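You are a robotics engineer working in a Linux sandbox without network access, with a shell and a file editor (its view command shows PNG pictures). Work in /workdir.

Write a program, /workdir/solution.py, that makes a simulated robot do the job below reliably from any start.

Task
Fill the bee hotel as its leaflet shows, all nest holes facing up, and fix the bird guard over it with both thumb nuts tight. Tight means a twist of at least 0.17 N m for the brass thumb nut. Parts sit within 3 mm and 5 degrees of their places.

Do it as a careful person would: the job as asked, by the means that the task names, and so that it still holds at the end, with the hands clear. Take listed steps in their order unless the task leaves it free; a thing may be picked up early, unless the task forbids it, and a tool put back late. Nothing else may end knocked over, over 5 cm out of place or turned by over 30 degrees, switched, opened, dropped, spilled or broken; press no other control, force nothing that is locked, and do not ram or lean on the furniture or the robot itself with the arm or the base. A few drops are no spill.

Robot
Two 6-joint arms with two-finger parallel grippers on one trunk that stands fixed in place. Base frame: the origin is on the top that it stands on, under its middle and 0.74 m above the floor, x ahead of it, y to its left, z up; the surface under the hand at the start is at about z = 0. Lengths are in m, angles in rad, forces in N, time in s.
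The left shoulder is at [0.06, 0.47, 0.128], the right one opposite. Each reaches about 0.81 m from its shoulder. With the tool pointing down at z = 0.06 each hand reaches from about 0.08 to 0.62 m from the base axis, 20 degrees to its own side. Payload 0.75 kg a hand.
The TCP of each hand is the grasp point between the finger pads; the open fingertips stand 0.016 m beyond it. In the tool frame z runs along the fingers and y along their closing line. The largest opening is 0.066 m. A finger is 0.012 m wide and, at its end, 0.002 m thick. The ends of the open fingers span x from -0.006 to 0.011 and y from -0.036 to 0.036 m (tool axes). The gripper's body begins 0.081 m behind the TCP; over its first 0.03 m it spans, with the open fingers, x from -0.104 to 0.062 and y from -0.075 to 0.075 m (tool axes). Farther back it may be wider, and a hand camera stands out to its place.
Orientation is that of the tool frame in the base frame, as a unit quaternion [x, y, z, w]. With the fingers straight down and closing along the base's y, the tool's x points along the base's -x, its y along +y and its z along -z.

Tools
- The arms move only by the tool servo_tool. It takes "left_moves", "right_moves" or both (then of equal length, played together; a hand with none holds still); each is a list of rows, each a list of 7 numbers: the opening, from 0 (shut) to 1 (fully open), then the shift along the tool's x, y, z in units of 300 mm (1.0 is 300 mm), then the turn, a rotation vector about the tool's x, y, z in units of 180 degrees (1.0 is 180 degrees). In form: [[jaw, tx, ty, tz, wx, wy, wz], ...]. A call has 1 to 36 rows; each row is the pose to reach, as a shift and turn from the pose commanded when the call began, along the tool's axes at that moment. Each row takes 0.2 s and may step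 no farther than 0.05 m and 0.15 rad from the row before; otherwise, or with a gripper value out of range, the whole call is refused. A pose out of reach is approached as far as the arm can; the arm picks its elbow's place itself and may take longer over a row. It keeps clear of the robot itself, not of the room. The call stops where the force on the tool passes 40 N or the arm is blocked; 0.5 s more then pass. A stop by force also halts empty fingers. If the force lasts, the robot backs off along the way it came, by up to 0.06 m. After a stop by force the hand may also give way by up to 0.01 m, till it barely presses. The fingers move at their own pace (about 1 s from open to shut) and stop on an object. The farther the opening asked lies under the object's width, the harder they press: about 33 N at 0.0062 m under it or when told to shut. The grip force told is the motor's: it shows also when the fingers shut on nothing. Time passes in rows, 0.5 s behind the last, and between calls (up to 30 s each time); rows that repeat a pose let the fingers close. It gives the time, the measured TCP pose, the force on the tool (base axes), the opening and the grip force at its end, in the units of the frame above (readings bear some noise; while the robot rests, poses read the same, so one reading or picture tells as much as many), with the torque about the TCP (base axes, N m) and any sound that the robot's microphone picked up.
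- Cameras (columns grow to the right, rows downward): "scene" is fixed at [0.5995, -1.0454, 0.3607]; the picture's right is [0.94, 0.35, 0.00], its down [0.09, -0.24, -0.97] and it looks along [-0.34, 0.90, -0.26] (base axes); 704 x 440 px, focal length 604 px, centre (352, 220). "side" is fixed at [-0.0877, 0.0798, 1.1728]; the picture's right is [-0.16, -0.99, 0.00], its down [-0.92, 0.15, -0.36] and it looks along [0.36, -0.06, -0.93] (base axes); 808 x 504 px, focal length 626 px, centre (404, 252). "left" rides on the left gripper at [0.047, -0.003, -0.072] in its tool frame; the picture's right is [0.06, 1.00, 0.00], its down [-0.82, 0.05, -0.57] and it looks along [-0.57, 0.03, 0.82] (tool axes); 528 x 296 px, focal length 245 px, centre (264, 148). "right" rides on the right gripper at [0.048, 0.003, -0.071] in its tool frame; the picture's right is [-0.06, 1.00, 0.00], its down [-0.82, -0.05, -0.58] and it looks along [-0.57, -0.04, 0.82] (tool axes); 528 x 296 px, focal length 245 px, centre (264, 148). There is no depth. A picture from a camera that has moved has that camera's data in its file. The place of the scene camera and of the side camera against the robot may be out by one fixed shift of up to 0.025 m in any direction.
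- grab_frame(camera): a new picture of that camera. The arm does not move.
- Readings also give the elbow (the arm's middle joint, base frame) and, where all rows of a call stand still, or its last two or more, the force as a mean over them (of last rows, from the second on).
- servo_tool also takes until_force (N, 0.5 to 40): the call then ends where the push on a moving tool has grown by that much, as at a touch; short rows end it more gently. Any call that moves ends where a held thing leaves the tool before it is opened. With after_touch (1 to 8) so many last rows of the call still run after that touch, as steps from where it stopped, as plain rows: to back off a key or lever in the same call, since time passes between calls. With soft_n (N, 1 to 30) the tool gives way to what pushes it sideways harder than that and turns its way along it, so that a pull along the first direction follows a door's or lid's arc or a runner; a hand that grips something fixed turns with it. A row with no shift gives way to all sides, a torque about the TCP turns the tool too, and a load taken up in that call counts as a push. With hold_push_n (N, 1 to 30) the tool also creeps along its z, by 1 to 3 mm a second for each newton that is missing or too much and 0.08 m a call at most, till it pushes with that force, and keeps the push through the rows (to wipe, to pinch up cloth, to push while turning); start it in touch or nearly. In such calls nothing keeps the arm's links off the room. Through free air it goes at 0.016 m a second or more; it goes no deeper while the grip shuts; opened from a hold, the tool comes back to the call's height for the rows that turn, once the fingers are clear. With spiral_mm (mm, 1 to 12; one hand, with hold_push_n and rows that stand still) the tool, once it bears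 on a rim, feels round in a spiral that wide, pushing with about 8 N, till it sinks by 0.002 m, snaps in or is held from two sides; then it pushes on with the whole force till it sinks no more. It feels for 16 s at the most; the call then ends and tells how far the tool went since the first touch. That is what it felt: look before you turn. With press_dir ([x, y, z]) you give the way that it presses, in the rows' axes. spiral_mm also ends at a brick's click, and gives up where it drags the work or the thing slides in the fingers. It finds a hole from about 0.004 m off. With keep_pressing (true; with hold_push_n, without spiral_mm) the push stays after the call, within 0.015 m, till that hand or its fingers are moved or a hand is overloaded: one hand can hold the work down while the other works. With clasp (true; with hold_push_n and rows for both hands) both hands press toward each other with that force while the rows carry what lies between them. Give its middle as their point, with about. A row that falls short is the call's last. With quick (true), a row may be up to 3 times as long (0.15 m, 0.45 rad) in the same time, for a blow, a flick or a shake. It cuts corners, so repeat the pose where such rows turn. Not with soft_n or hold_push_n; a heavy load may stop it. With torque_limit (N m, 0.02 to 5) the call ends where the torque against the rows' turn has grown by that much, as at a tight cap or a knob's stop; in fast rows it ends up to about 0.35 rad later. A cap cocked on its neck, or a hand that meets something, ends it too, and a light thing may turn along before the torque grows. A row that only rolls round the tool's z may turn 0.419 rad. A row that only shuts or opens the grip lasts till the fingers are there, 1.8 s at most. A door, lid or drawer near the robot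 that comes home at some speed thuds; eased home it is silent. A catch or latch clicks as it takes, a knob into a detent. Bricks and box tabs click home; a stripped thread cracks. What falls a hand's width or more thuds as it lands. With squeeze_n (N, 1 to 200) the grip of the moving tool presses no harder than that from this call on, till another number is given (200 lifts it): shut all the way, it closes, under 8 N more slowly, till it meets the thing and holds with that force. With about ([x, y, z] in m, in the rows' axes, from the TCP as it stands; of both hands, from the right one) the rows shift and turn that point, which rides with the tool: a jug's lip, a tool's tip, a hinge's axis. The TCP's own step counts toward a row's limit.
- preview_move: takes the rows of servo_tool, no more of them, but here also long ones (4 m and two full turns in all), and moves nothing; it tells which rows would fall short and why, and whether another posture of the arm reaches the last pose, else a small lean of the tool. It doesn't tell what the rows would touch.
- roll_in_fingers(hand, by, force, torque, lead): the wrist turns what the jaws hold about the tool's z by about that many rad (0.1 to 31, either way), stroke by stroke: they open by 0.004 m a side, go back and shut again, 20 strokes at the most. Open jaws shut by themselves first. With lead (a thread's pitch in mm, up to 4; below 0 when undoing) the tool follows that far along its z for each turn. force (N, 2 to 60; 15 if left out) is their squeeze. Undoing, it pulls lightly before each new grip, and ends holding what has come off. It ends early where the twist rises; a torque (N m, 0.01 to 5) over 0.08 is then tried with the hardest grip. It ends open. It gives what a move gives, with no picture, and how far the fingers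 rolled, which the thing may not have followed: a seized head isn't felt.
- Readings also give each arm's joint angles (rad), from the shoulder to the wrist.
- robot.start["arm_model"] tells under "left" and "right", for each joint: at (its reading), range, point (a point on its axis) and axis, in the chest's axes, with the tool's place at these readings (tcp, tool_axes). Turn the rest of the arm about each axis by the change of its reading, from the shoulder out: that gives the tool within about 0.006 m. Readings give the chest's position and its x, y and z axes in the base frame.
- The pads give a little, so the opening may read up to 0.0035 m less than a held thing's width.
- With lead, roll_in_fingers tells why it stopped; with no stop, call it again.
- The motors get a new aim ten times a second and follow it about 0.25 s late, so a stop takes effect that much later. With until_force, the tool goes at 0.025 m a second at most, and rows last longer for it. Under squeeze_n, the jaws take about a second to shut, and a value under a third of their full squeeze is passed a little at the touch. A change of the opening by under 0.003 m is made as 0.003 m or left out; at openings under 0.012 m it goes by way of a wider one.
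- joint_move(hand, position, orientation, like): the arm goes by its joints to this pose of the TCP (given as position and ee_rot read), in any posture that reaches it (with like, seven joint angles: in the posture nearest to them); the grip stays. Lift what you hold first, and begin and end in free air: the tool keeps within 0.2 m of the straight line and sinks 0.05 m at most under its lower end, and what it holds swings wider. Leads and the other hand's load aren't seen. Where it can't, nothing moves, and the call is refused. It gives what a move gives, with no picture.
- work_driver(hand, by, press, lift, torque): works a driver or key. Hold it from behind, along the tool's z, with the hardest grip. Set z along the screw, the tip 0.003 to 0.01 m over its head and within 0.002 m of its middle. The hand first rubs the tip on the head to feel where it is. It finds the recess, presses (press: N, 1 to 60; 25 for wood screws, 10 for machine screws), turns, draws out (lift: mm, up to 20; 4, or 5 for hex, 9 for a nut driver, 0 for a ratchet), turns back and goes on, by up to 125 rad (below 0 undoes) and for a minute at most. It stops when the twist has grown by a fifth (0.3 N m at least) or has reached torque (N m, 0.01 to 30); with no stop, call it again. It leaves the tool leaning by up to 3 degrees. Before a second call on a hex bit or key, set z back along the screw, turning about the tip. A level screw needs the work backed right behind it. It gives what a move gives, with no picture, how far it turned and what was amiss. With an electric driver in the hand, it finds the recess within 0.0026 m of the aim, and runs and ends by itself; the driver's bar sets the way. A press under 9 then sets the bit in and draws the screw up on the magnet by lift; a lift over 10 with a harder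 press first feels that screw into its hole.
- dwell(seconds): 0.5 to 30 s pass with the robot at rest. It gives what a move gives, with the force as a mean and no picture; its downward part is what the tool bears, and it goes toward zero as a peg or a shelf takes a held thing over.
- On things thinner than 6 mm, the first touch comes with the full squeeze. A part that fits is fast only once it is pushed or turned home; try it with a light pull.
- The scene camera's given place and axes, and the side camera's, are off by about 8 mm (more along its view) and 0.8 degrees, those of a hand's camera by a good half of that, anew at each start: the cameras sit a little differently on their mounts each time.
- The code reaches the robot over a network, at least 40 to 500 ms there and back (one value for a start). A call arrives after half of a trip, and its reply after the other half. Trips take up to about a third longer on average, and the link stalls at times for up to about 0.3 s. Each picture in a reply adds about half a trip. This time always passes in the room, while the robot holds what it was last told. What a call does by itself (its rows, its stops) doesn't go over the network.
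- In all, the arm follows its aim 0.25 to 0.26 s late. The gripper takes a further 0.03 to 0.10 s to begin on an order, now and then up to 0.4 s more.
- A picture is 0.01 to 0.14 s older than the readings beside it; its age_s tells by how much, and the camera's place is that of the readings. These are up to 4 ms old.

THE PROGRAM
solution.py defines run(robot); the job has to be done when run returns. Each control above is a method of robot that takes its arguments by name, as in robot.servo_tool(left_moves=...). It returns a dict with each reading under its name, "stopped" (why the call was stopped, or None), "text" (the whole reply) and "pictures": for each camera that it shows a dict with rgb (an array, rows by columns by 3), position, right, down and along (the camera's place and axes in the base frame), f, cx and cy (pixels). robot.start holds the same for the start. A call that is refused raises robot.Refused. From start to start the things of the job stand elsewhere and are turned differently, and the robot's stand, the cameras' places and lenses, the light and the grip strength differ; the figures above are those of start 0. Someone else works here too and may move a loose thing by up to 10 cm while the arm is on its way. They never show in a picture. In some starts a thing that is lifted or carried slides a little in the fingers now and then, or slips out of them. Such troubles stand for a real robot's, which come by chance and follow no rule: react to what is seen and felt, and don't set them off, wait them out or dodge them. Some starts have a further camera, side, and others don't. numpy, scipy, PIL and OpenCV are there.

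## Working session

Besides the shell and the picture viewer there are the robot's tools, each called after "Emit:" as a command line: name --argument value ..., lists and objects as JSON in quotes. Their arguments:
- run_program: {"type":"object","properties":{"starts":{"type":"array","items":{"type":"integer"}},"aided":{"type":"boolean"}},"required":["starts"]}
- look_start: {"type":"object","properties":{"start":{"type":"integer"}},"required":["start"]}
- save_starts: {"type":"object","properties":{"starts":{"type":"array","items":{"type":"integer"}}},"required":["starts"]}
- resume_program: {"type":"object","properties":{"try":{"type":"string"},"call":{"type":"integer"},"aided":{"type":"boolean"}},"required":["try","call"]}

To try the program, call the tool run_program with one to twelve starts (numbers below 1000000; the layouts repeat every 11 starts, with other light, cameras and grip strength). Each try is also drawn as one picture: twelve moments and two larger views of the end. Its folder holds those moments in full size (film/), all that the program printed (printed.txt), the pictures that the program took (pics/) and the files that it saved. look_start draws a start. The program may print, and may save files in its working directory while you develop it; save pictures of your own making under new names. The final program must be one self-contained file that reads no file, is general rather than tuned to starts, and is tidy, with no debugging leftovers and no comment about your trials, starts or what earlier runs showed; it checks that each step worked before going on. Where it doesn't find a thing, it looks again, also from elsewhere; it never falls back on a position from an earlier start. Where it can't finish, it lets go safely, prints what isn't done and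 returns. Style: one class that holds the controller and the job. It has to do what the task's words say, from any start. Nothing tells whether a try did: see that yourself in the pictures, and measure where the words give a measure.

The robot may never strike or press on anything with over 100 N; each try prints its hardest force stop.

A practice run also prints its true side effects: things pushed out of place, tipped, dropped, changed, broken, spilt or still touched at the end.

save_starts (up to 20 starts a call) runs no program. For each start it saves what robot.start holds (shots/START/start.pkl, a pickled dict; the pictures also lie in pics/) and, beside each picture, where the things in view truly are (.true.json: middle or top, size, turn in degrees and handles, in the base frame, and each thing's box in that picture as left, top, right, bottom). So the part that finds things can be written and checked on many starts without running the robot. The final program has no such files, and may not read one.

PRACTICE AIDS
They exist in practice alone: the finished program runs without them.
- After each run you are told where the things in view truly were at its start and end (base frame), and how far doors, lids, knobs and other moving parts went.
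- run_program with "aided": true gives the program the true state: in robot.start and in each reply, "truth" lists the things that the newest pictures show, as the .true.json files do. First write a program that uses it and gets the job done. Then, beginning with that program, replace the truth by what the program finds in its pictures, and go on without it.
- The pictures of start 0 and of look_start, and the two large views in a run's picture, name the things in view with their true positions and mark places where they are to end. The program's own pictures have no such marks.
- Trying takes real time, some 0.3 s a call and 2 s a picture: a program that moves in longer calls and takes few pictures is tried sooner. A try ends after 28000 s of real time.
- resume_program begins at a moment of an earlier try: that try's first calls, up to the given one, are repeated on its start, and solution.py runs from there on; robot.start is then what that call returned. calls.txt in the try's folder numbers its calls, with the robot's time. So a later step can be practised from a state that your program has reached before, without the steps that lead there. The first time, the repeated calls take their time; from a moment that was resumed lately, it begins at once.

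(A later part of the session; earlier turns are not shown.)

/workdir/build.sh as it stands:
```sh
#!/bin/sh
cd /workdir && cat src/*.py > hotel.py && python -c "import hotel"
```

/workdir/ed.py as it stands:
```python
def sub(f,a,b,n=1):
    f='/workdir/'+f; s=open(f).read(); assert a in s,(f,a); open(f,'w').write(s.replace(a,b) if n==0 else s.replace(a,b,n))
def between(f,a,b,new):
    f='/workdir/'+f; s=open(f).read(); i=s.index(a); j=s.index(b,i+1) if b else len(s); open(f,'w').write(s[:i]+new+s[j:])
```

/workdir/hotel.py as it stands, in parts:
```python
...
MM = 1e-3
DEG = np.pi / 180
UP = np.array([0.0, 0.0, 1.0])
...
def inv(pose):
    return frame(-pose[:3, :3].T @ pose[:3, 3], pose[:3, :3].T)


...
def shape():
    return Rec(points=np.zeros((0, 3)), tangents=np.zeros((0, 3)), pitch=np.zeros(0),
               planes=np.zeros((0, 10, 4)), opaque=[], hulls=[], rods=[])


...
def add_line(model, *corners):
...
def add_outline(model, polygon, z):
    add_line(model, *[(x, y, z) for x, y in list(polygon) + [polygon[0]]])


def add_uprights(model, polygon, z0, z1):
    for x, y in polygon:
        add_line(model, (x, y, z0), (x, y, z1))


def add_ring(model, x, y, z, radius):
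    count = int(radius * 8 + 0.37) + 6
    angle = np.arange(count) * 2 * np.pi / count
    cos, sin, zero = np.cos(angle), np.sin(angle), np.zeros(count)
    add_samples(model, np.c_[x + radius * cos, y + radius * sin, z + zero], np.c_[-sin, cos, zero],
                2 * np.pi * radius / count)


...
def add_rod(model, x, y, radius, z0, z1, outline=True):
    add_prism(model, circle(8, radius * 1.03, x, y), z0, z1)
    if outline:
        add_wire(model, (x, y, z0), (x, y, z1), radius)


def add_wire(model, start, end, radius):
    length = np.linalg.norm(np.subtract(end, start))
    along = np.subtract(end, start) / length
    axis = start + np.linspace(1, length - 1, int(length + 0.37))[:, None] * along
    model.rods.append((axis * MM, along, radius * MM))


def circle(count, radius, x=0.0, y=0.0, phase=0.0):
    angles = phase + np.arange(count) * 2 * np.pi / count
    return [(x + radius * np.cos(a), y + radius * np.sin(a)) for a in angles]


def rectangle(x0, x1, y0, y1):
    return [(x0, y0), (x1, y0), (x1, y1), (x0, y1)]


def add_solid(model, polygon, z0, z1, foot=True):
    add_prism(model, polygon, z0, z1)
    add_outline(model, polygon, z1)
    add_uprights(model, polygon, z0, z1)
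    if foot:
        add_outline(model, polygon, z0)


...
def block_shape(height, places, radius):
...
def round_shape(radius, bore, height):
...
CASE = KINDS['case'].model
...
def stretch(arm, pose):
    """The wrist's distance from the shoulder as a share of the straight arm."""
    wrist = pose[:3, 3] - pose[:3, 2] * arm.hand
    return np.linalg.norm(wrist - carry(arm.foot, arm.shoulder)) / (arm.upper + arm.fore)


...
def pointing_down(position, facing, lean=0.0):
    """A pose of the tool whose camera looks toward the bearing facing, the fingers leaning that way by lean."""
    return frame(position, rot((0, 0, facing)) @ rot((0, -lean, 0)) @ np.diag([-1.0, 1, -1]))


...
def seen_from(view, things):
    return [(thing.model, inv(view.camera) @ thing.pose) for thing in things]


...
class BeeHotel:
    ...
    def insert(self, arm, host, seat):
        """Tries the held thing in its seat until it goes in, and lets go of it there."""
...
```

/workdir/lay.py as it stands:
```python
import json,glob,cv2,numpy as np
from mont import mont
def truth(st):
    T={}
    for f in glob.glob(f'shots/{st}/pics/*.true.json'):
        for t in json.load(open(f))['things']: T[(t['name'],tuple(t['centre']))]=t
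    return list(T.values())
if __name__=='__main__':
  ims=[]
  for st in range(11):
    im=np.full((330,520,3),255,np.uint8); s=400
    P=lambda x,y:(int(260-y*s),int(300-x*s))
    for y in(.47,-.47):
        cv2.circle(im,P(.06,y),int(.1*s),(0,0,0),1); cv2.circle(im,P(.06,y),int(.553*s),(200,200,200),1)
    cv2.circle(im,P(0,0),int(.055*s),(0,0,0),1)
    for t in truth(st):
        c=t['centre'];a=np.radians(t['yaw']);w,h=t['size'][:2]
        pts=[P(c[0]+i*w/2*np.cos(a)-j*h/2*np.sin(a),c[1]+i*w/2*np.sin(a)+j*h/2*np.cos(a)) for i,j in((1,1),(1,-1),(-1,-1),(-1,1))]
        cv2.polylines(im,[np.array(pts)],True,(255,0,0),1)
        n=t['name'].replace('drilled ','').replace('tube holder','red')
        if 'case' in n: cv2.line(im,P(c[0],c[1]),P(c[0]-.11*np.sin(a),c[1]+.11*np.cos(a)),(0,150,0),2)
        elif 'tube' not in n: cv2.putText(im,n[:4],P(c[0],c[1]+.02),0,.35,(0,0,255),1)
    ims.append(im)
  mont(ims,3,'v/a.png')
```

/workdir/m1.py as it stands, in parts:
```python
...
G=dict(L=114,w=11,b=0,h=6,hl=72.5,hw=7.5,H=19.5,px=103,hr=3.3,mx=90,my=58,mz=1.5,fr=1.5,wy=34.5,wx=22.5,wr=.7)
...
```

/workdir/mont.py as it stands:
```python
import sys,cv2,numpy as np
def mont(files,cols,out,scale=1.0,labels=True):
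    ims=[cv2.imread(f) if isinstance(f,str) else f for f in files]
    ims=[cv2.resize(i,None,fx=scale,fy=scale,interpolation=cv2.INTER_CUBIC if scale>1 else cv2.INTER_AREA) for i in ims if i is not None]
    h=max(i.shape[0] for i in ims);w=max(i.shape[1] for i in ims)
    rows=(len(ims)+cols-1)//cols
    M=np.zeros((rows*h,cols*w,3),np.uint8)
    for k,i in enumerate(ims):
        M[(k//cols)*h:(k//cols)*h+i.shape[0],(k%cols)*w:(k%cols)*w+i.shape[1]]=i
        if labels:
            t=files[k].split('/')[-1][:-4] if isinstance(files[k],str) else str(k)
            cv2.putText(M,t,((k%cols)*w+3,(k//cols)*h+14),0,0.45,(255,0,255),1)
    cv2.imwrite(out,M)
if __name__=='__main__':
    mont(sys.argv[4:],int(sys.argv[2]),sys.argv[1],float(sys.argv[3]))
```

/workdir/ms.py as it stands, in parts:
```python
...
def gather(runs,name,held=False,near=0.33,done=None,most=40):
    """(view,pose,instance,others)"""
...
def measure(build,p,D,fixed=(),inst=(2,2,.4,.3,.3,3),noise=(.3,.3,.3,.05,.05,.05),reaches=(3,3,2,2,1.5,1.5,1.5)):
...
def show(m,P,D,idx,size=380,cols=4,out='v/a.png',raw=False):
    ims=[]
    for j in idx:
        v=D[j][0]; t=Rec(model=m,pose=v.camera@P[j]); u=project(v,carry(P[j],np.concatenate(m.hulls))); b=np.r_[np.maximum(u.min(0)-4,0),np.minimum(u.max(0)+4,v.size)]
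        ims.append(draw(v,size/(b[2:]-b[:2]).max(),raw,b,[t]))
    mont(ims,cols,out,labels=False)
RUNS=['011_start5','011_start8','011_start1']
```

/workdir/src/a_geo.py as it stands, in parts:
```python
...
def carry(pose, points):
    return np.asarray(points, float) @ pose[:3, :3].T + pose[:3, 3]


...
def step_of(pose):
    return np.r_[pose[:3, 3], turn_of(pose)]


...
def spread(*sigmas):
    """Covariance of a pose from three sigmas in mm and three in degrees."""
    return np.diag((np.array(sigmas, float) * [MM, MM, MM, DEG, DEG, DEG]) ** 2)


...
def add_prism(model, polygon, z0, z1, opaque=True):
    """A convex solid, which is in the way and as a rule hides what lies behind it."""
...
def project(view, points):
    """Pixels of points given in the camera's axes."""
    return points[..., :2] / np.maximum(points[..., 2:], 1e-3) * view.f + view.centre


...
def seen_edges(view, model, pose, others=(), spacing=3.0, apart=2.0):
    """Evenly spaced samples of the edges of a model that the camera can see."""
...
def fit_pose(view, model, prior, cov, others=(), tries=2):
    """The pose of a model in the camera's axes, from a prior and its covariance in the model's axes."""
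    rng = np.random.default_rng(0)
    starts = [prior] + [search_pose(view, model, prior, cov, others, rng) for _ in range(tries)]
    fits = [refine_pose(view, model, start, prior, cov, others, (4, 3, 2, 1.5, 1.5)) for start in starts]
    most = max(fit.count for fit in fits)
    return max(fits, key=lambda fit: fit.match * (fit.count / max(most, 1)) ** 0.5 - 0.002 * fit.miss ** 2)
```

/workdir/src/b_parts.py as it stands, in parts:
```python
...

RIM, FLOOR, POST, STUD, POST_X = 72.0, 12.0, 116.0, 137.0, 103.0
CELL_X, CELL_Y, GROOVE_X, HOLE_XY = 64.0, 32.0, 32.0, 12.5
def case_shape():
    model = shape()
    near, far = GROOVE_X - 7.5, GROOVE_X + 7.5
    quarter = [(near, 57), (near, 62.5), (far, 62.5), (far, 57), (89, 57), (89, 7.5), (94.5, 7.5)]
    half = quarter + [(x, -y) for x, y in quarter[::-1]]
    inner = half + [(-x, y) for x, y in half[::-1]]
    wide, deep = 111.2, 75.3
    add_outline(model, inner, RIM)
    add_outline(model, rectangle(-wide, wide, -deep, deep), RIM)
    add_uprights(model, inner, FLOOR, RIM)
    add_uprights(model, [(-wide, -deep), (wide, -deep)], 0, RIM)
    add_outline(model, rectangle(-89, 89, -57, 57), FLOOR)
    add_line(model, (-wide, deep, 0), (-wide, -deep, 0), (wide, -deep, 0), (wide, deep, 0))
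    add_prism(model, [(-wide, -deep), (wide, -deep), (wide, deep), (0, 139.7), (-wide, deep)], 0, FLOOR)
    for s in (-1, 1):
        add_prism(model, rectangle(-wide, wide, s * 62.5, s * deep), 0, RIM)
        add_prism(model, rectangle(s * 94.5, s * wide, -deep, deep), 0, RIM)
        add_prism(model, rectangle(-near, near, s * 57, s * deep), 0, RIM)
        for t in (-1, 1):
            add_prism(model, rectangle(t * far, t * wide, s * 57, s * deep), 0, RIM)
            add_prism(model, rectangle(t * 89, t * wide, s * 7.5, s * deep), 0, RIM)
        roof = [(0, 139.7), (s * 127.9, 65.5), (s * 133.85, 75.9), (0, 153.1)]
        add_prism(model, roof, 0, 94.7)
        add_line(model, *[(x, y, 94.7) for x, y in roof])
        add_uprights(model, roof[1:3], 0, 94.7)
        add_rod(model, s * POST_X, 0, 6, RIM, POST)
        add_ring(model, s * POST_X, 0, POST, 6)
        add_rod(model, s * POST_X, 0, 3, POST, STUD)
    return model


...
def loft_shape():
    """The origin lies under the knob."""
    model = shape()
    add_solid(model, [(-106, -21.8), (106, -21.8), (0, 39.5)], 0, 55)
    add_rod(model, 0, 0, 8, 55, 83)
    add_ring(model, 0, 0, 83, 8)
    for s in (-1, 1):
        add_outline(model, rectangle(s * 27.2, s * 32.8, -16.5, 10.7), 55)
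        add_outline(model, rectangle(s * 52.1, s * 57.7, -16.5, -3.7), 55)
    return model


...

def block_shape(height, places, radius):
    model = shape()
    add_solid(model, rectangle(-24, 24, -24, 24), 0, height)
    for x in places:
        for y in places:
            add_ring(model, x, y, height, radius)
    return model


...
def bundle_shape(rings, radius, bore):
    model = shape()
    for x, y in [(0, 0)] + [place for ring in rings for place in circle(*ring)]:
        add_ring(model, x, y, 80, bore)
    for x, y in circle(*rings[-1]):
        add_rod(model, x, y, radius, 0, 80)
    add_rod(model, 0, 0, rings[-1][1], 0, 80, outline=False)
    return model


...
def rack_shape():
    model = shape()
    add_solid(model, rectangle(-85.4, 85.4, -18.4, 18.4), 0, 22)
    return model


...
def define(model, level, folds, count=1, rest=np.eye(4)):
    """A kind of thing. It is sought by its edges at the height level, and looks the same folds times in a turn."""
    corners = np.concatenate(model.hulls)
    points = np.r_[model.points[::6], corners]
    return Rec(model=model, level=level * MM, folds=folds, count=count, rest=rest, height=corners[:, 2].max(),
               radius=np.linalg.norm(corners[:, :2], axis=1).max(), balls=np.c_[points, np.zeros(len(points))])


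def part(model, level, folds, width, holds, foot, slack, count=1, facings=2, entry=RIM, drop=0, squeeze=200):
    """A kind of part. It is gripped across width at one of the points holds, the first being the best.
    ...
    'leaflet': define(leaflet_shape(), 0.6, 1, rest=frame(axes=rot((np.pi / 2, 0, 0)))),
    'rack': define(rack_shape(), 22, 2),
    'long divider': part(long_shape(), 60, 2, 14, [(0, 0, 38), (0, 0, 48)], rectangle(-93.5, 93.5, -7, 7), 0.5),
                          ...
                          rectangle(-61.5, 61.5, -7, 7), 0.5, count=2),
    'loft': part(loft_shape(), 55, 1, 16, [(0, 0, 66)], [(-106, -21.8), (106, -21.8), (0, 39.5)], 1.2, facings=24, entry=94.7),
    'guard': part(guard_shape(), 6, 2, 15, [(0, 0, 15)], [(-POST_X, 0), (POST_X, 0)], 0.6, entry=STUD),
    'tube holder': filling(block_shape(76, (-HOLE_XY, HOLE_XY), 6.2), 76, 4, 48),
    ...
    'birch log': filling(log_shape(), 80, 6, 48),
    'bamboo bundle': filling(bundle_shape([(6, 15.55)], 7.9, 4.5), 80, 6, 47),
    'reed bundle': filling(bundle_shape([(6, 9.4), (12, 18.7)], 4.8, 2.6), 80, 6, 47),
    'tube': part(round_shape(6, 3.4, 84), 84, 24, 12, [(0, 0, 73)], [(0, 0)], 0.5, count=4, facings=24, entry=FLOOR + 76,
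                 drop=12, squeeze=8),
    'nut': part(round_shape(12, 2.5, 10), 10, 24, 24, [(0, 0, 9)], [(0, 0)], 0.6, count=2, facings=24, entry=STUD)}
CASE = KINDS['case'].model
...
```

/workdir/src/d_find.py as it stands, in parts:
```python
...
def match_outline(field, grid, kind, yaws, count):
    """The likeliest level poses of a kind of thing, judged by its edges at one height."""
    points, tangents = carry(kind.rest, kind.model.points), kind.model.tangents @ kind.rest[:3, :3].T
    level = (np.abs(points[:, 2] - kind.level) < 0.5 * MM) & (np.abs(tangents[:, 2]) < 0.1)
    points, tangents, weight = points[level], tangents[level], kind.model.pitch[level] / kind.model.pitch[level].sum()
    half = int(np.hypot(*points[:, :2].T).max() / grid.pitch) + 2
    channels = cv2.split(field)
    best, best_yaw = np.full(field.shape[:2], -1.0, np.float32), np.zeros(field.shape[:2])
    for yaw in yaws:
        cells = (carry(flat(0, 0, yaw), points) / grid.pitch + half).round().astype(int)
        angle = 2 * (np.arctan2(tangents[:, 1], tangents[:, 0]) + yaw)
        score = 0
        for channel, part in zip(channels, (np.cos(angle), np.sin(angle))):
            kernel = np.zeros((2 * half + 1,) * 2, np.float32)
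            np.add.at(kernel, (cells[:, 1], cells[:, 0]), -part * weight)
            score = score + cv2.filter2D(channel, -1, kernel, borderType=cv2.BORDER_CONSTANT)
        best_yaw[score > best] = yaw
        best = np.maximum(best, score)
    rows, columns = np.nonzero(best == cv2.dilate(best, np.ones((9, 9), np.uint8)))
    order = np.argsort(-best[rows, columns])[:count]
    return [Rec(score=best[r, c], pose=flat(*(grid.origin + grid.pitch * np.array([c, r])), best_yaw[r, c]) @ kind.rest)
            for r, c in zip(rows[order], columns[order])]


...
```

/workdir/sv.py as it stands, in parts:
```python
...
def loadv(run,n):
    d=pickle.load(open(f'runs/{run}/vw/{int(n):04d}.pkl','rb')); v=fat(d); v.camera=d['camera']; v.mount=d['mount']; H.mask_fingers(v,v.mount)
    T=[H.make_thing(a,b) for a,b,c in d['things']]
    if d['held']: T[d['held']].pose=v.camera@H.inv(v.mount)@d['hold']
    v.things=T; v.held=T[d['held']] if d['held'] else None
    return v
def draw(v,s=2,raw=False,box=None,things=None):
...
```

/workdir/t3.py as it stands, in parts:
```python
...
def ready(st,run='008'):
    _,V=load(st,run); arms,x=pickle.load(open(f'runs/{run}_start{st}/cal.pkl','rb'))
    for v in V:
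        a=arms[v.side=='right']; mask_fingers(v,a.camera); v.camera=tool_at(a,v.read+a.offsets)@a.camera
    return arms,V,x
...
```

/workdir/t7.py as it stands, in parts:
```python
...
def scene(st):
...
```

View /workdir/v/a.png

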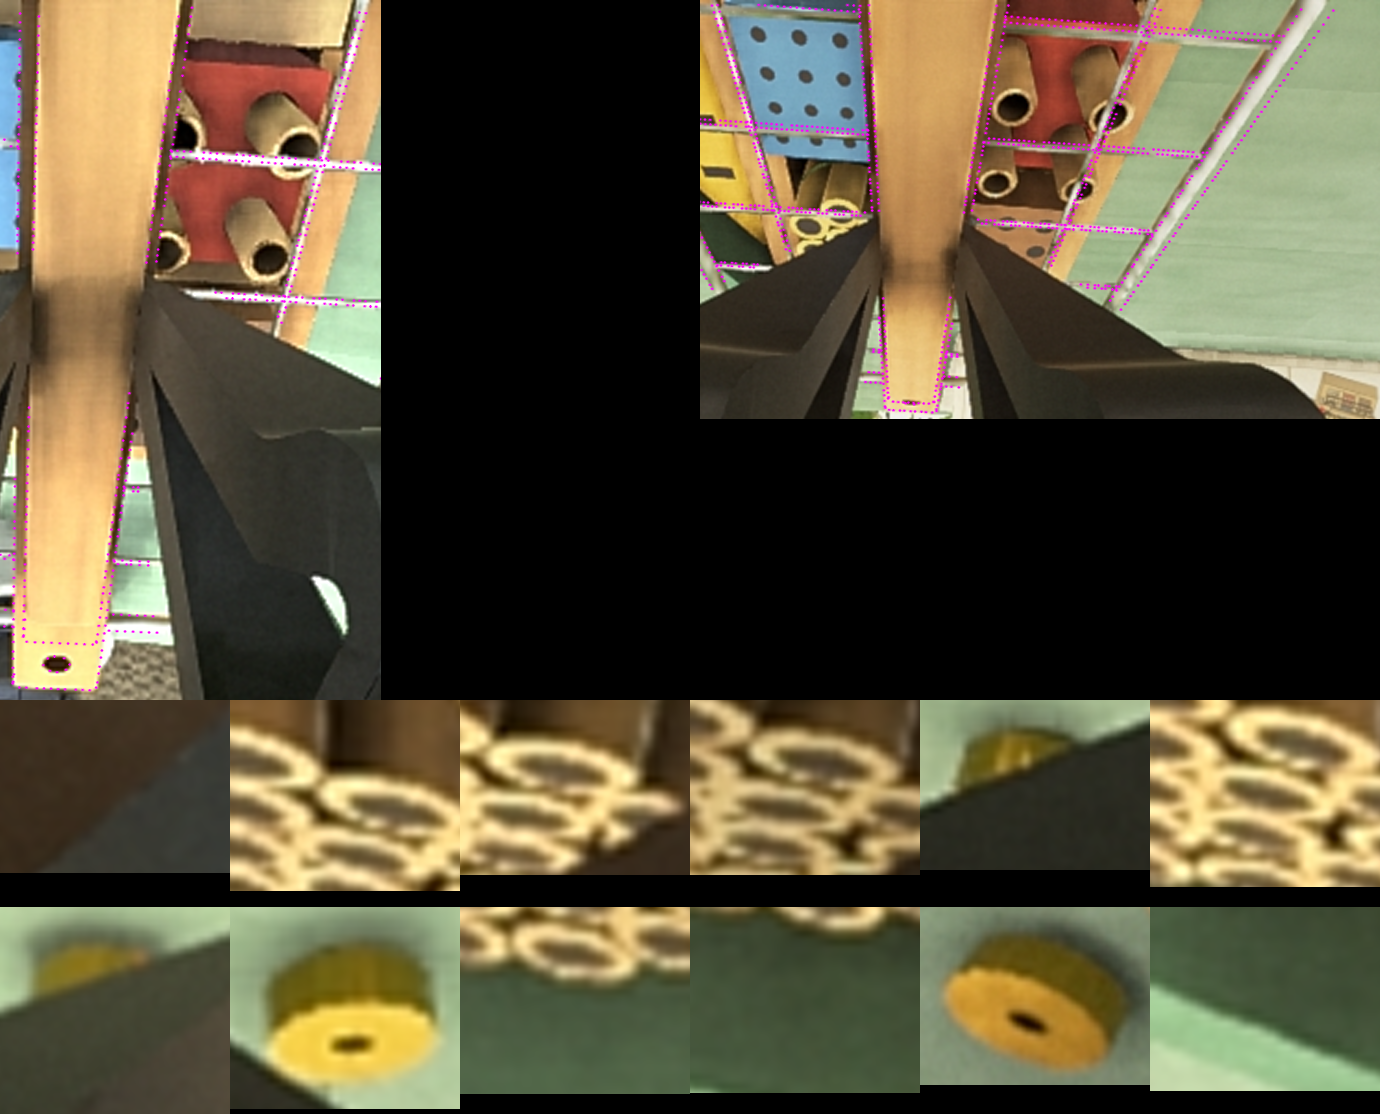

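```bash
cd /workdir && python - <<'EOF'
from lay import truth
for t in truth(5):
    if t['name']!='card nest tube' or t['centre'][1]>-.17: print(t['name'],t['size'],t.get('handles',''))
EOF
cat >> ms.py <<'EOF'
def survey_views(name,sts=range(11),near=.42,per=4):
    from t7 import scene,ready
    R=[]
    for st in sts:
        arms,T=scene(st); _,V,x=ready(st); del V[15:17]
        for i,t in enumerate(T):
            if t.name!=name: continue
            c=[]
            for v in V:
                P=inv(v.camera)@t.pose; o=seen_from(v,[u for u in T if u is not t])
                if np.linalg.norm(P[:3,3])<near: c.append((len(seen_edges(v,t.model,P,o).index),v,o))
            R+=[(v,t.pose,(st,i),o) for n,v,o in sorted(c,key=lambda c:-c[0])[:per] if n>15]
    return R
EOF
cat > m2.py <<'EOF'
from m1 import *
D=survey_views('guard',per=5,near=.5); D+=gather(RUNS,'guard',done=False,near=.3,most=12)
G.update(H=20,mz=2.5,wr=.55,wy=34)
m,P=measure(guard,G,D,['b','H'],reaches=(2,2,2,1.5,1.5,1.5))
ims=[]
for run,n in(('011_start8',631),('011_start1',872),('011_start1',875),('011_start8',658)):
    v=loadv(run,n); t=[t for t in v.things if t.name=='guard'][0]; f=fit_pose(v,m,inv(v.camera)@t.pose,spread(2,2,1,.5,.5,1)); print(round(f.match,2),step_of(inv(t.pose)@v.camera@f.pose)*1e3)
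    u=project(v,carry(f.pose,[[103*MM,0,0],[-103*MM,0,0]])); u=u[np.argmax(u[:,1]*(np.abs(u[:,0]-264)<264)*(u[:,1]<296))]
    for raw in(True,False): ims.append(draw(v,7,raw,np.r_[u-[25,40],u+[25,15]],[Rec(model=m,pose=v.camera@f.pose)]))
mont(ims,4,'v/a.png',labels=False)
EOF
python m2.py
```

```text
bee hotel case [0.268, 0.228, 0.137] 
long divider [0.187, 0.014, 0.06] 
short divider [0.123, 0.014, 0.06] 
short divider [0.123, 0.014, 0.06] 
drilled oak block [0.048, 0.048, 0.08] 
tube holder [0.048, 0.048, 0.076] 
drilled birch log [0.048, 0.048, 0.08] 
bamboo bundle [0.047, 0.047, 0.08] 
drilled blue block [0.048, 0.048, 0.08] 
reed bundle [0.047, 0.047, 0.08] 
card nest tube [0.012, 0.012, 0.084] 
lacewing loft [0.201, 0.061, 0.083] 
bird guard [0.228, 0.12, 0.02] 
{'L': 114.15, 'w': 11.02, 'b': 0.0, 'h': 6.85, 'hl': 71.63, 'hw': 7.77, 'H': 20.0, 'px': 103.04, 'hr': 2.97, 'mx': 90.03, 'my': 57.89, 'mz': 3.91, 'fr': 1.4, 'wy': 33.8, 'wx': 22.56, 'wr': 0.53} views 67 match 0.87 min 0.20
0.91 [ 1.16  0.37  0.16  3.54 -1.   -1.26]
0.93 [-0.69  0.66  0.09 -1.83  1.03  1.9 ]
0.93 [-0.14  0.01 -0.16  0.6  -0.96  1.35]
0.81 [ 0.08  1.52  0.28 -6.49 -0.51  0.26]
```

View /workdir/v/a.png

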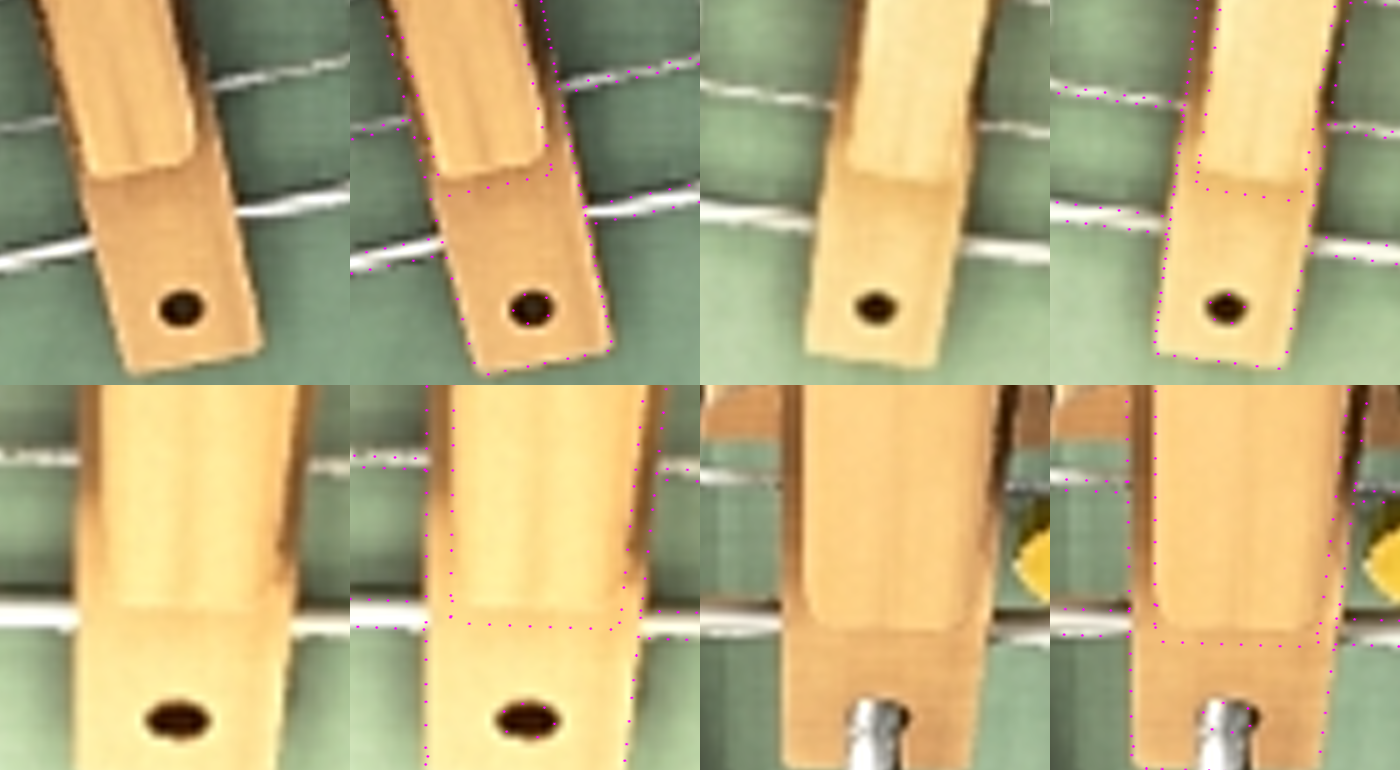

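```bash
cd /workdir && cat > m3.py <<'EOF'
from m1 import *
import hotel
def case(p):
    m=shape(); near,far=p.xg-p.w,p.xg+p.w
    q=[(near,p.b),(near,p.g),(far,p.g),(far,p.b),(p.a,p.b),(p.a,p.w),(p.gs,p.w)]; half=q+[(x,-y) for x,y in q[::-1]]; inner=half+[(-x,y) for x,y in half[::-1]]
    add_outline(m,inner,p.H); add_outline(m,rectangle(-p.A,p.A,-p.B,p.B),p.H); add_uprights(m,inner,12,p.H); add_uprights(m,[(-p.A,-p.B),(p.A,-p.B)],0,p.H); add_line(m,(-p.A,p.B,0),(-p.A,-p.B,0),(p.A,-p.B,0),(p.A,p.B,0))
    for s in(-1,1):
        roof=[(0,p.ap),(s*p.rx2,p.ry2),(s*p.rx,p.ry),(0,p.ap2)]; add_line(m,*[(x,y,p.R) for x,y in roof])
        add_wire(m,(s*p.px,p.py,72),(s*p.px,p.py,115),p.pr); add_ring(m,s*p.px,p.py,p.ps,p.pr); add_wire(m,(s*p.px,p.py,116),(s*p.px,p.py,136),p.sr); add_ring(m,s*p.px,p.py,p.pt,p.tr)
    k=[i for i,h in enumerate(CASE.hulls) if h[:,2].max()<0.1]; m.planes=CASE.planes[k].copy(); m.planes[...,3]-=.0004; m.hulls=CASE.hulls; m.opaque=[True]*len(k)
    for s in(-1,1): add_rod(m,s*p.px,0,p.pr,72,p.ps,False); add_rod(m,s*p.px,0,p.sr,72,p.pt,False)
    return m
def loft(p):
    m=shape(); add_solid(m,[(-p.L,p.y0),(p.L,p.y0),(p.L,p.y0+p.e),(0,p.y1),(-p.L,p.y0+p.e)],0,p.H); add_rod(m,0,0,p.kr,p.H,p.kz); add_ring(m,0,0,p.kz,p.kt)
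    for s in(-1,1): add_outline(m,rectangle(s*p.a1,s*p.a2,p.b1,p.b2),p.H); add_outline(m,rectangle(s*p.c1,s*p.c2,p.b1,p.b3),p.H)
    return m
def bundle(rings):
    def b(p):
        m=shape(); c=[(0,0)]+[u for n,k in rings for u in circle(n,getattr(p,k))]
        for x,y in c: add_ring(m,x,y,p.H,p.r)
        for x,y in c[-rings[-1][0]:]: add_rod(m,x,y,p.R,0,p.H)
        add_rod(m,0,0,getattr(p,rings[-1][1]),0,p.H,False); return m
    return b
w=sys.argv[1]
if w=='a':
    D=gather(RUNS[:2],'case',near=.3,most=40)+survey_views('case',range(0,11,2),per=5)
    m,P=measure(case,dict(xg=32,w=7.5,a=89,b=57,g=62.5,gs=94.5,H=72,A=111.2,B=75.3,ap=139.7,ap2=153.1,rx=133.85,ry=75.9,rx2=127.9,ry2=65.5,R=94.7,px=103,py=0,pr=6,ps=116,sr=2.7,pt=137,tr=2.3),D,inst=(1,1,.5,.3,.3,.5),reaches=(2,2,1.5,1.5))
    D=gather(RUNS,'tube holder',near=.2,most=30); m,P=measure(lambda p:block_shape(p.H,(-p.p,p.p),p.r),dict(H=76,p=12.5,r=6.2),D,inst=(1,1,.5,.4,.4,2))
    D=gather(RUNS,'tube',near=.17,most=40); m,P=measure(lambda p:round_shape(p.R,p.r,p.H),dict(R=6,r=4,H=84),[d for d in D if d[1][2,3]<.01],inst=(1,1,1,.4,.4,2))
    D=survey_views('rack')+gather(RUNS,'rack',near=.25,most=15)
    def rack(p):
        m=shape(); add_solid(m,rectangle(-p.L,p.L,-p.w,p.w),0,p.H); return m
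    measure(rack,dict(L=85.4,w=18.4,H=22),D)
else:
    D=gather(RUNS,'loft',near=.25,done=False,most=12)+survey_views('loft')
    m,P=measure(loft,dict(L=100.5,y0=-21.8,e=3,y1=39.3,H=55,kr=8,kt=7,kz=83,a1=27.2,a2=32.8,b1=-16.5,b2=10.7,c1=52.1,c2=57.7,b3=-3.7),D); show(m,P,D,[0,3,8],460,3,'v/b.png')
    D=gather(RUNS,'bamboo bundle',near=.2,done=False,most=14)+survey_views('bamboo bundle',per=3)
    m,P=measure(bundle([(6,'p')]),dict(H=80,p=15.55,R=7.9,r=4.5),D); k=np.argsort([carry(T,[0,0,.08])[2] for T in P]); show(m,P,D,k[[0,2,5]],460,3,'v/c.png')
    D=gather(RUNS,'reed bundle',near=.2,done=False,most=14)+survey_views('reed bundle',per=3)
    m,P=measure(bundle([(6,'p'),(12,'q')]),dict(H=80,p=9.4,q=18.7,R=4.8,r=2.6),D); k=np.argsort([carry(T,[0,0,.08])[2] for T in P]); show(m,P,D,k[[0,2,5]],460,3,'v/d.png')
    I=[cv2.imread(f'v/{c}.png') for c in 'bcd']; W=max(i.shape[1] for i in I); cv2.imwrite('v/a.png',np.vstack([np.pad(i,((0,0),(0,W-i.shape[1]),(0,0))) for i in I]))
EOF
(python m3.py a > /tmp/o1 2>&1 &  python m3.py b > /tmp/o2 2>&1; wait); cat /tmp/o1 /tmp/o2
```

```text
{'xg': 32.05, 'w': 7.5, 'a': 89.02, 'b': 56.98, 'g': 62.46, 'gs': 94.5, 'H': 71.75, 'A': 111.43, 'B': 75.36, 'ap': 139.98, 'ap2': 152.95, 'rx': 134.03, 'ry': 75.65, 'rx2': 128.04, 'ry2': 65.43, 'R': 94.62, 'px': 103.19, 'py': -0.02, 'pr': 5.93, 'ps': 116.03, 'sr': 2.94, 'pt': 137.03, 'tr': 1.95} views 68 match 0.92 min 0.53
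{'H': 76.16, 'p': 12.47, 'r': 6.1} views 30 match 0.63 min 0.33
{'R': 5.97, 'r': 3.97, 'H': 84.14} views 1 match 0.71 min 0.71
{'L': 85.67, 'w': 18.27, 'H': 22.83} views 55 match 0.93 min 0.43
{'L': 100.48, 'y0': -22.05, 'e': 3.55, 'y1': 39.49, 'H': 54.62, 'kr': 7.53, 'kt': 7.98, 'kz': 79.86, 'a1': 27.31, 'a2': 33.0, 'b1': -16.8, 'b2': 10.68, 'c1': 52.4, 'c2': 58.13, 'b3': -3.8} views 52 match 0.97 min 0.83
{'H': 80.89, 'p': 15.59, 'R': 7.78, 'r': 4.86} views 33 match 0.89 min 0.09
{'H': 80.66, 'p': 9.42, 'q': 18.71, 'R': 4.81, 'r': 2.77} views 42 match 0.88 min 0.62
```

View /workdir/v/a.png

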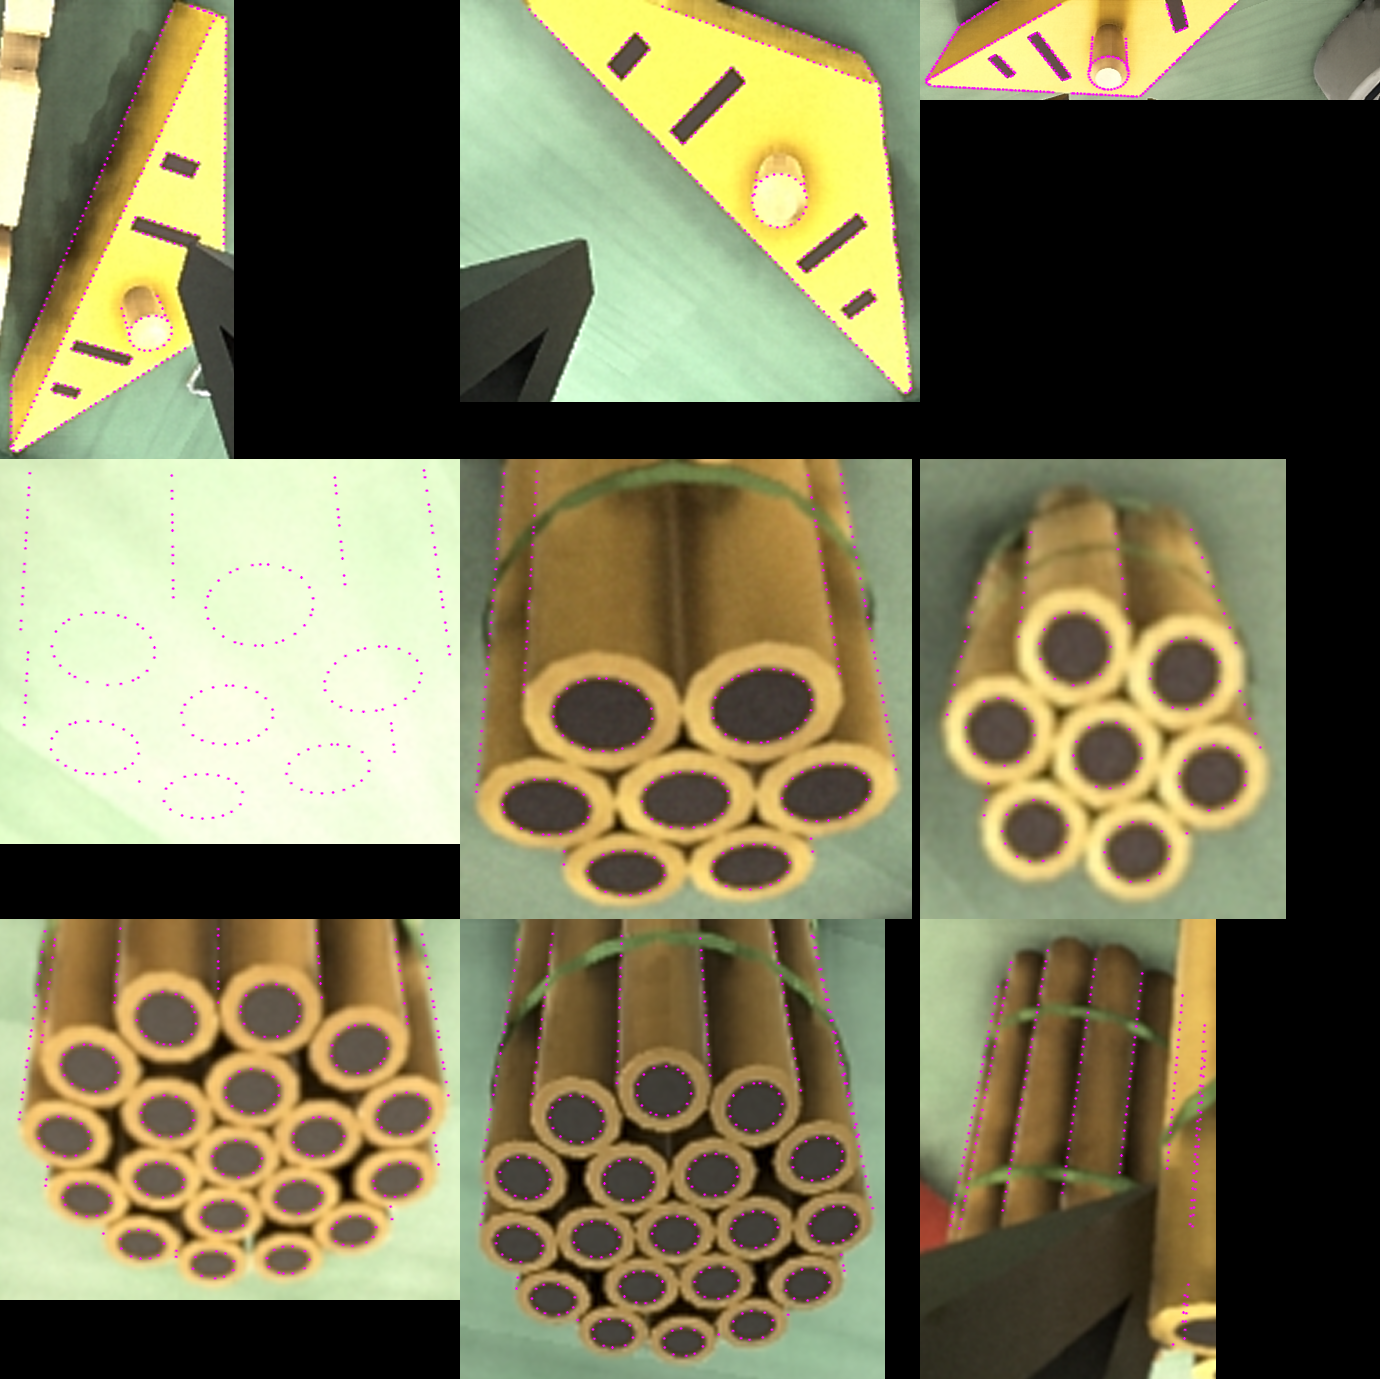

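```bash
cd /workdir && cat > /tmp/e3.py <<'EOF'
import sys; sys.path.insert(0,'/workdir')
from ed import *
sub('src/b_parts.py',"wide, deep = 111.2, 75.3","wide, deep = 111.4, 75.4")
sub('src/b_parts.py',"roof = [(0, 139.7), (s * 127.9, 65.5), (s * 133.85, 75.9), (0, 153.1)]","roof = [(0, 140), (s * 128, 65.4), (s * 134, 75.7), (0, 153)]")
sub('src/b_parts.py',"(0, 139.7), (-wide","(0, 140), (-wide")
sub('src/b_parts.py',"        add_rod(model, s * POST_X, 0, 3, POST, STUD)\n","        add_rod(model, s * POST_X, 0, 2.95, POST, STUD)\n")
between('src/b_parts.py',"    add_solid(model, [(-106, -21.8)","def block_shape","""    add_solid(model, [(-100.5, -22), (100.5, -22), (100.5, -18.5), (0, 39.4), (-100.5, -18.5)], 0, 54.8)
    add_rod(model, 0, 0, 7.8, 55, 82)
    add_ring(model, 0, 0, 80, 8)
    for s in (-1, 1):
        add_outline(model, rectangle(s * 27.3, s * 33, -16.8, 10.7), 55)
        add_outline(model, rectangle(s * 52.4, s * 58.1, -16.8, -3.8), 55)
    return model


def guard_shape():
    model = shape()
    add_solid(model, rectangle(-114, 114, -11, 11), 0, BAR)
    add_solid(model, rectangle(-70.5, 70.5, -7.8, 7.8), BAR, 20, foot=False)
    add_prism(model, rectangle(-91.5, 91.5, -59.5, 59.5), 0.2, 5, opaque=False)
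    for s in (-1, 1):
        add_ring(model, s * POST_X, 0, BAR, 3.05)
        add_wire(model, (-87, s * 57.9, 3.9), (87, s * 57.9, 3.9), 1.4)
        add_wire(model, (s * 90, -55, 3.9), (s * 90, 55, 3.9), 1.4)
        add_wire(model, (-88, s * 33.8, 3.9), (88, s * 33.8, 3.9), 0.55)
    for x in np.arange(-3, 4) * 22.55:
        add_wire(model, (x, -56, 3.9), (x, 56, 3.9), 0.55)
    return model


""")
sub('src/b_parts.py',"RIM, FLOOR, POST, STUD, POST_X = 72.0, 12.0, 116.0, 137.0, 103.0","RIM, FLOOR, POST, STUD, POST_X, BAR = 72.0, 12.0, 116.0, 137.0, 103.0, 7.0")
sub('src/b_parts.py',"add_ring(model, x, y, 80, bore)","add_ring(model, x, y, 80.5, bore)")
sub('src/b_parts.py',"bundle_shape([(6, 15.55)], 7.9, 4.5)","bundle_shape([(6, 15.6)], 7.8, 4.87)")
sub('src/b_parts.py',"4.8, 2.6)","4.8, 2.78)")
sub('src/b_parts.py',"rectangle(-85.4, 85.4, -18.4, 18.4), 0, 22)","rectangle(-85.6, 85.6, -18.3, 18.3), 0, 22.7)")
sub('src/b_parts.py',"define(rack_shape(), 22, 2)","define(rack_shape(), 22.7, 2)")
sub('src/b_parts.py',"[(-106, -21.8), (106, -21.8), (0, 39.5)], 1.2","[(-100, -22), (100, -22), (0, 39)], 1.2")
sub('src/b_parts.py',"part(guard_shape(), 6, 2, 15, [(0, 0, 15)], [(-POST_X, 0), (POST_X, 0)], 0.6,","part(guard_shape(), BAR, 2, 16, [(0, 0, 16)], [(-POST_X, 0), (POST_X, 0)], 0.7,")
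sub('src/b_parts.py',"round_shape(6, 3.4, 84), 84, 24, 12, [(0, 0, 73)]","round_shape(6, 4, 84), 84, 24, 12, [(0, 0, 70)]")
sub('src/b_parts.py',"drop=12, squeeze=8","drop=5, squeeze=8")
sub('src/b_parts.py',"round_shape(12, 2.5, 10), 10, 24, 24,","round_shape(12.8, 2.85, 14), 14, 24, 26,")
sub('src/d_find.py',"np.abs(points[:, 2] - kind.level) < 0.5 * MM","np.abs(points[:, 2] - kind.level) < 0.7 * MM")
EOF
python /tmp/e3.py && ./build.sh && cat > t12.py <<'EOF'
from t7 import *
for st in range(11):
    arms,T=scene(st); s=''
    for x in(-1,1):
        p=carry(T[0].pose,[x*.103,0,.154]); a=min(arms,key=lambda a:np.linalg.norm(p-a.shoulder)); r=np.linalg.norm((p-carry(a.foot,a.shoulder))[:2]); h=np.arctan2(*(p-a.shoulder)[1::-1])
        s+=' | %s r=%.3f '%(a.side[0],r)+' '.join('%.3f'%stretch(a,pointing_down(p+UP*dz,h,l*DEG)) for dz,l in((0,0),(.012,0),(0,3),(0,6)))
    print(st,s,[t.pose[:2,3].round(2).tolist() for t in T if t.name=='nut'])
print(a.upper,a.fore,a.hand,a.limits.round(2).tolist())
EOF
python t12.py; L(){ grep -v '~' runs/$1/log.txt | awk -v a=$2 -v b=$3 '$1>=a && $1<=b' | cut -c1-150; }; L 011_start1 637 680 | grep -v 'sight case'
```

```text
0  | l r=0.459 0.843 0.852 0.827 0.811 | r r=0.434 0.807 0.816 0.791 0.775 [[0.17, -0.37], [0.4, -0.25]]
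1  | l r=0.426 0.794 0.803 0.778 0.762 | l r=0.322 0.647 0.659 0.633 0.618 [[0.09, -0.09], [0.38, -0.29]]
2  | l r=0.357 0.695 0.706 0.680 0.665 | l r=0.519 0.932 0.940 0.916 0.900 [[0.22, -0.34], [0.26, -0.05]]
3  | l r=0.363 0.703 0.714 0.688 0.673 | l r=0.526 0.944 0.952 0.928 0.911 [[0.08, -0.13], [0.53, -0.08]]
4  | l r=0.448 0.827 0.836 0.811 0.796 | l r=0.583 1.030 1.038 1.014 0.998 [[0.18, -0.2], [0.1, -0.19]]
5  | r r=0.480 0.874 0.883 0.858 0.842 | l r=0.548 0.978 0.986 0.962 0.946 [[0.52, -0.46], [0.06, -0.08]]
6  | l r=0.544 0.972 0.980 0.956 0.940 | l r=0.437 0.811 0.820 0.795 0.780 [[0.47, -0.12], [0.58, -0.27]]
7  | l r=0.398 0.753 0.763 0.738 0.722 | r r=0.509 0.918 0.927 0.902 0.886 [[0.37, -0.41], [0.45, -0.32]]
8  | l r=0.443 0.820 0.829 0.804 0.788 | r r=0.458 0.841 0.850 0.825 0.810 [[0.16, -0.19], [0.36, -0.2]]
9  | l r=0.519 0.934 0.942 0.918 0.901 | l r=0.413 0.776 0.786 0.761 0.745 [[0.07, -0.28], [0.14, -0.23]]
10  | r r=0.500 0.904 0.912 0.888 0.872 | l r=0.495 0.897 0.906 0.882 0.865 [[0.57, -0.34], [0.16, -0.3]]
0.30584842651221866 0.29992724117692277 0.19981301258927056 [[-3.05, 3.05], [-1.82, 1.22], [0.03, 3.11], [-3.05, 3.05], [-1.83, 2.2], [-3.05, 3.05]]
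637 1070   sight tube holder match 0.94 n 136 [ 0.28 -0.15 -0.05  0.04 -0.05  0.49]
637 1070   sight tube match 0.69 n 59 [ 0.04  0.13  9.54  0.1  -0.12  0.  ]
637 1070 CHECKPOINT 13 call 637
637 1070 STEP tube left lean 28 cost 1.9 goal [0.26 0.18 0.02]
641 1076   sight rack match 0.93 n 59 [-0.08  0.85  0.03 -0.1  -0.01 -0.06]
644 1082   sight tube match 0.80 n 94 [ 1.57  1.35 -0.23 -0.01  0.05 -0.  ]
647 1088   approached 2 [ 0.27 -0.1   1.54] 0.27
648 1090   gripped 11.20 6.50
650 1091   held match 0.85/0.81 n 106 [-1.83 -0.28  0.88 -0.05  0.58  0.14] gap 11.20
652 1096   held match 0.83/0.82 n 106 [-0.23 -0.03 -0.27  0.02  0.2   0.1 ] gap 11.20
652 1096   sight tube holder match 0.00 n 0 [ 0. -0. -0.  0.  0. -0.]
654 1099   held match 0.81/0.80 n 106 [ 0.23  0.09  0.02  0.04 -0.23 -0.02] gap 11.20
654 1099   sight tube holder match 0.95 n 38 [-0.14  0.13 -0.1  -0.04  0.01  0.36]
657 1106   approached 3 [ 0.27 -0.2  -0.06] 0.27
659 1107   held match 0.92/0.94 n 87 [ 3.84  0.89 -1.06  0.87 -3.69 -0.11] gap 11.20
659 1107   dipped -6.69 [ 4.18  1.53  1.74 -4.1  -0.3 ]
667 1117   held match 0.62/0.81 n 50 [16.18  4.51 18.91  2.42 -8.19  0.31] gap 11.20
667 1117   bottom 8.50 28.10
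670 1122   held match 0.72/0.80 n 116 [-3.11 -0.34 -0.94  1.62 -4.31  0.44] gap 11.20
670 1122   sight tube holder match 0.92 n 24 [ 0.3   0.54  0.1  -0.13  0.1   0.22]
676 1135   approached 6 [-0.34 -0.18 -0.05] 0.34
678 1136   held match 0.76/0.77 n 109 [-3.04 -1.05 -0.02 -1.    3.28 -0.19] gap 11.20
678 1136   dipped -4.99 [-3.27  0.21  0.02  3.2  -0.25]
678 1136 TROUBLE there is no room for the fingers
680 1142   held match 0.87/0.86 n 115 [-0.2  -0.16  0.06 -0.33  0.08 -0.28] gap 11.20
```

```bash
cd /workdir && python sv.py 011_start1 654 659 667 678 -s 3 -b 200,0,330,200 -c 4
```

```text
(no output)
```

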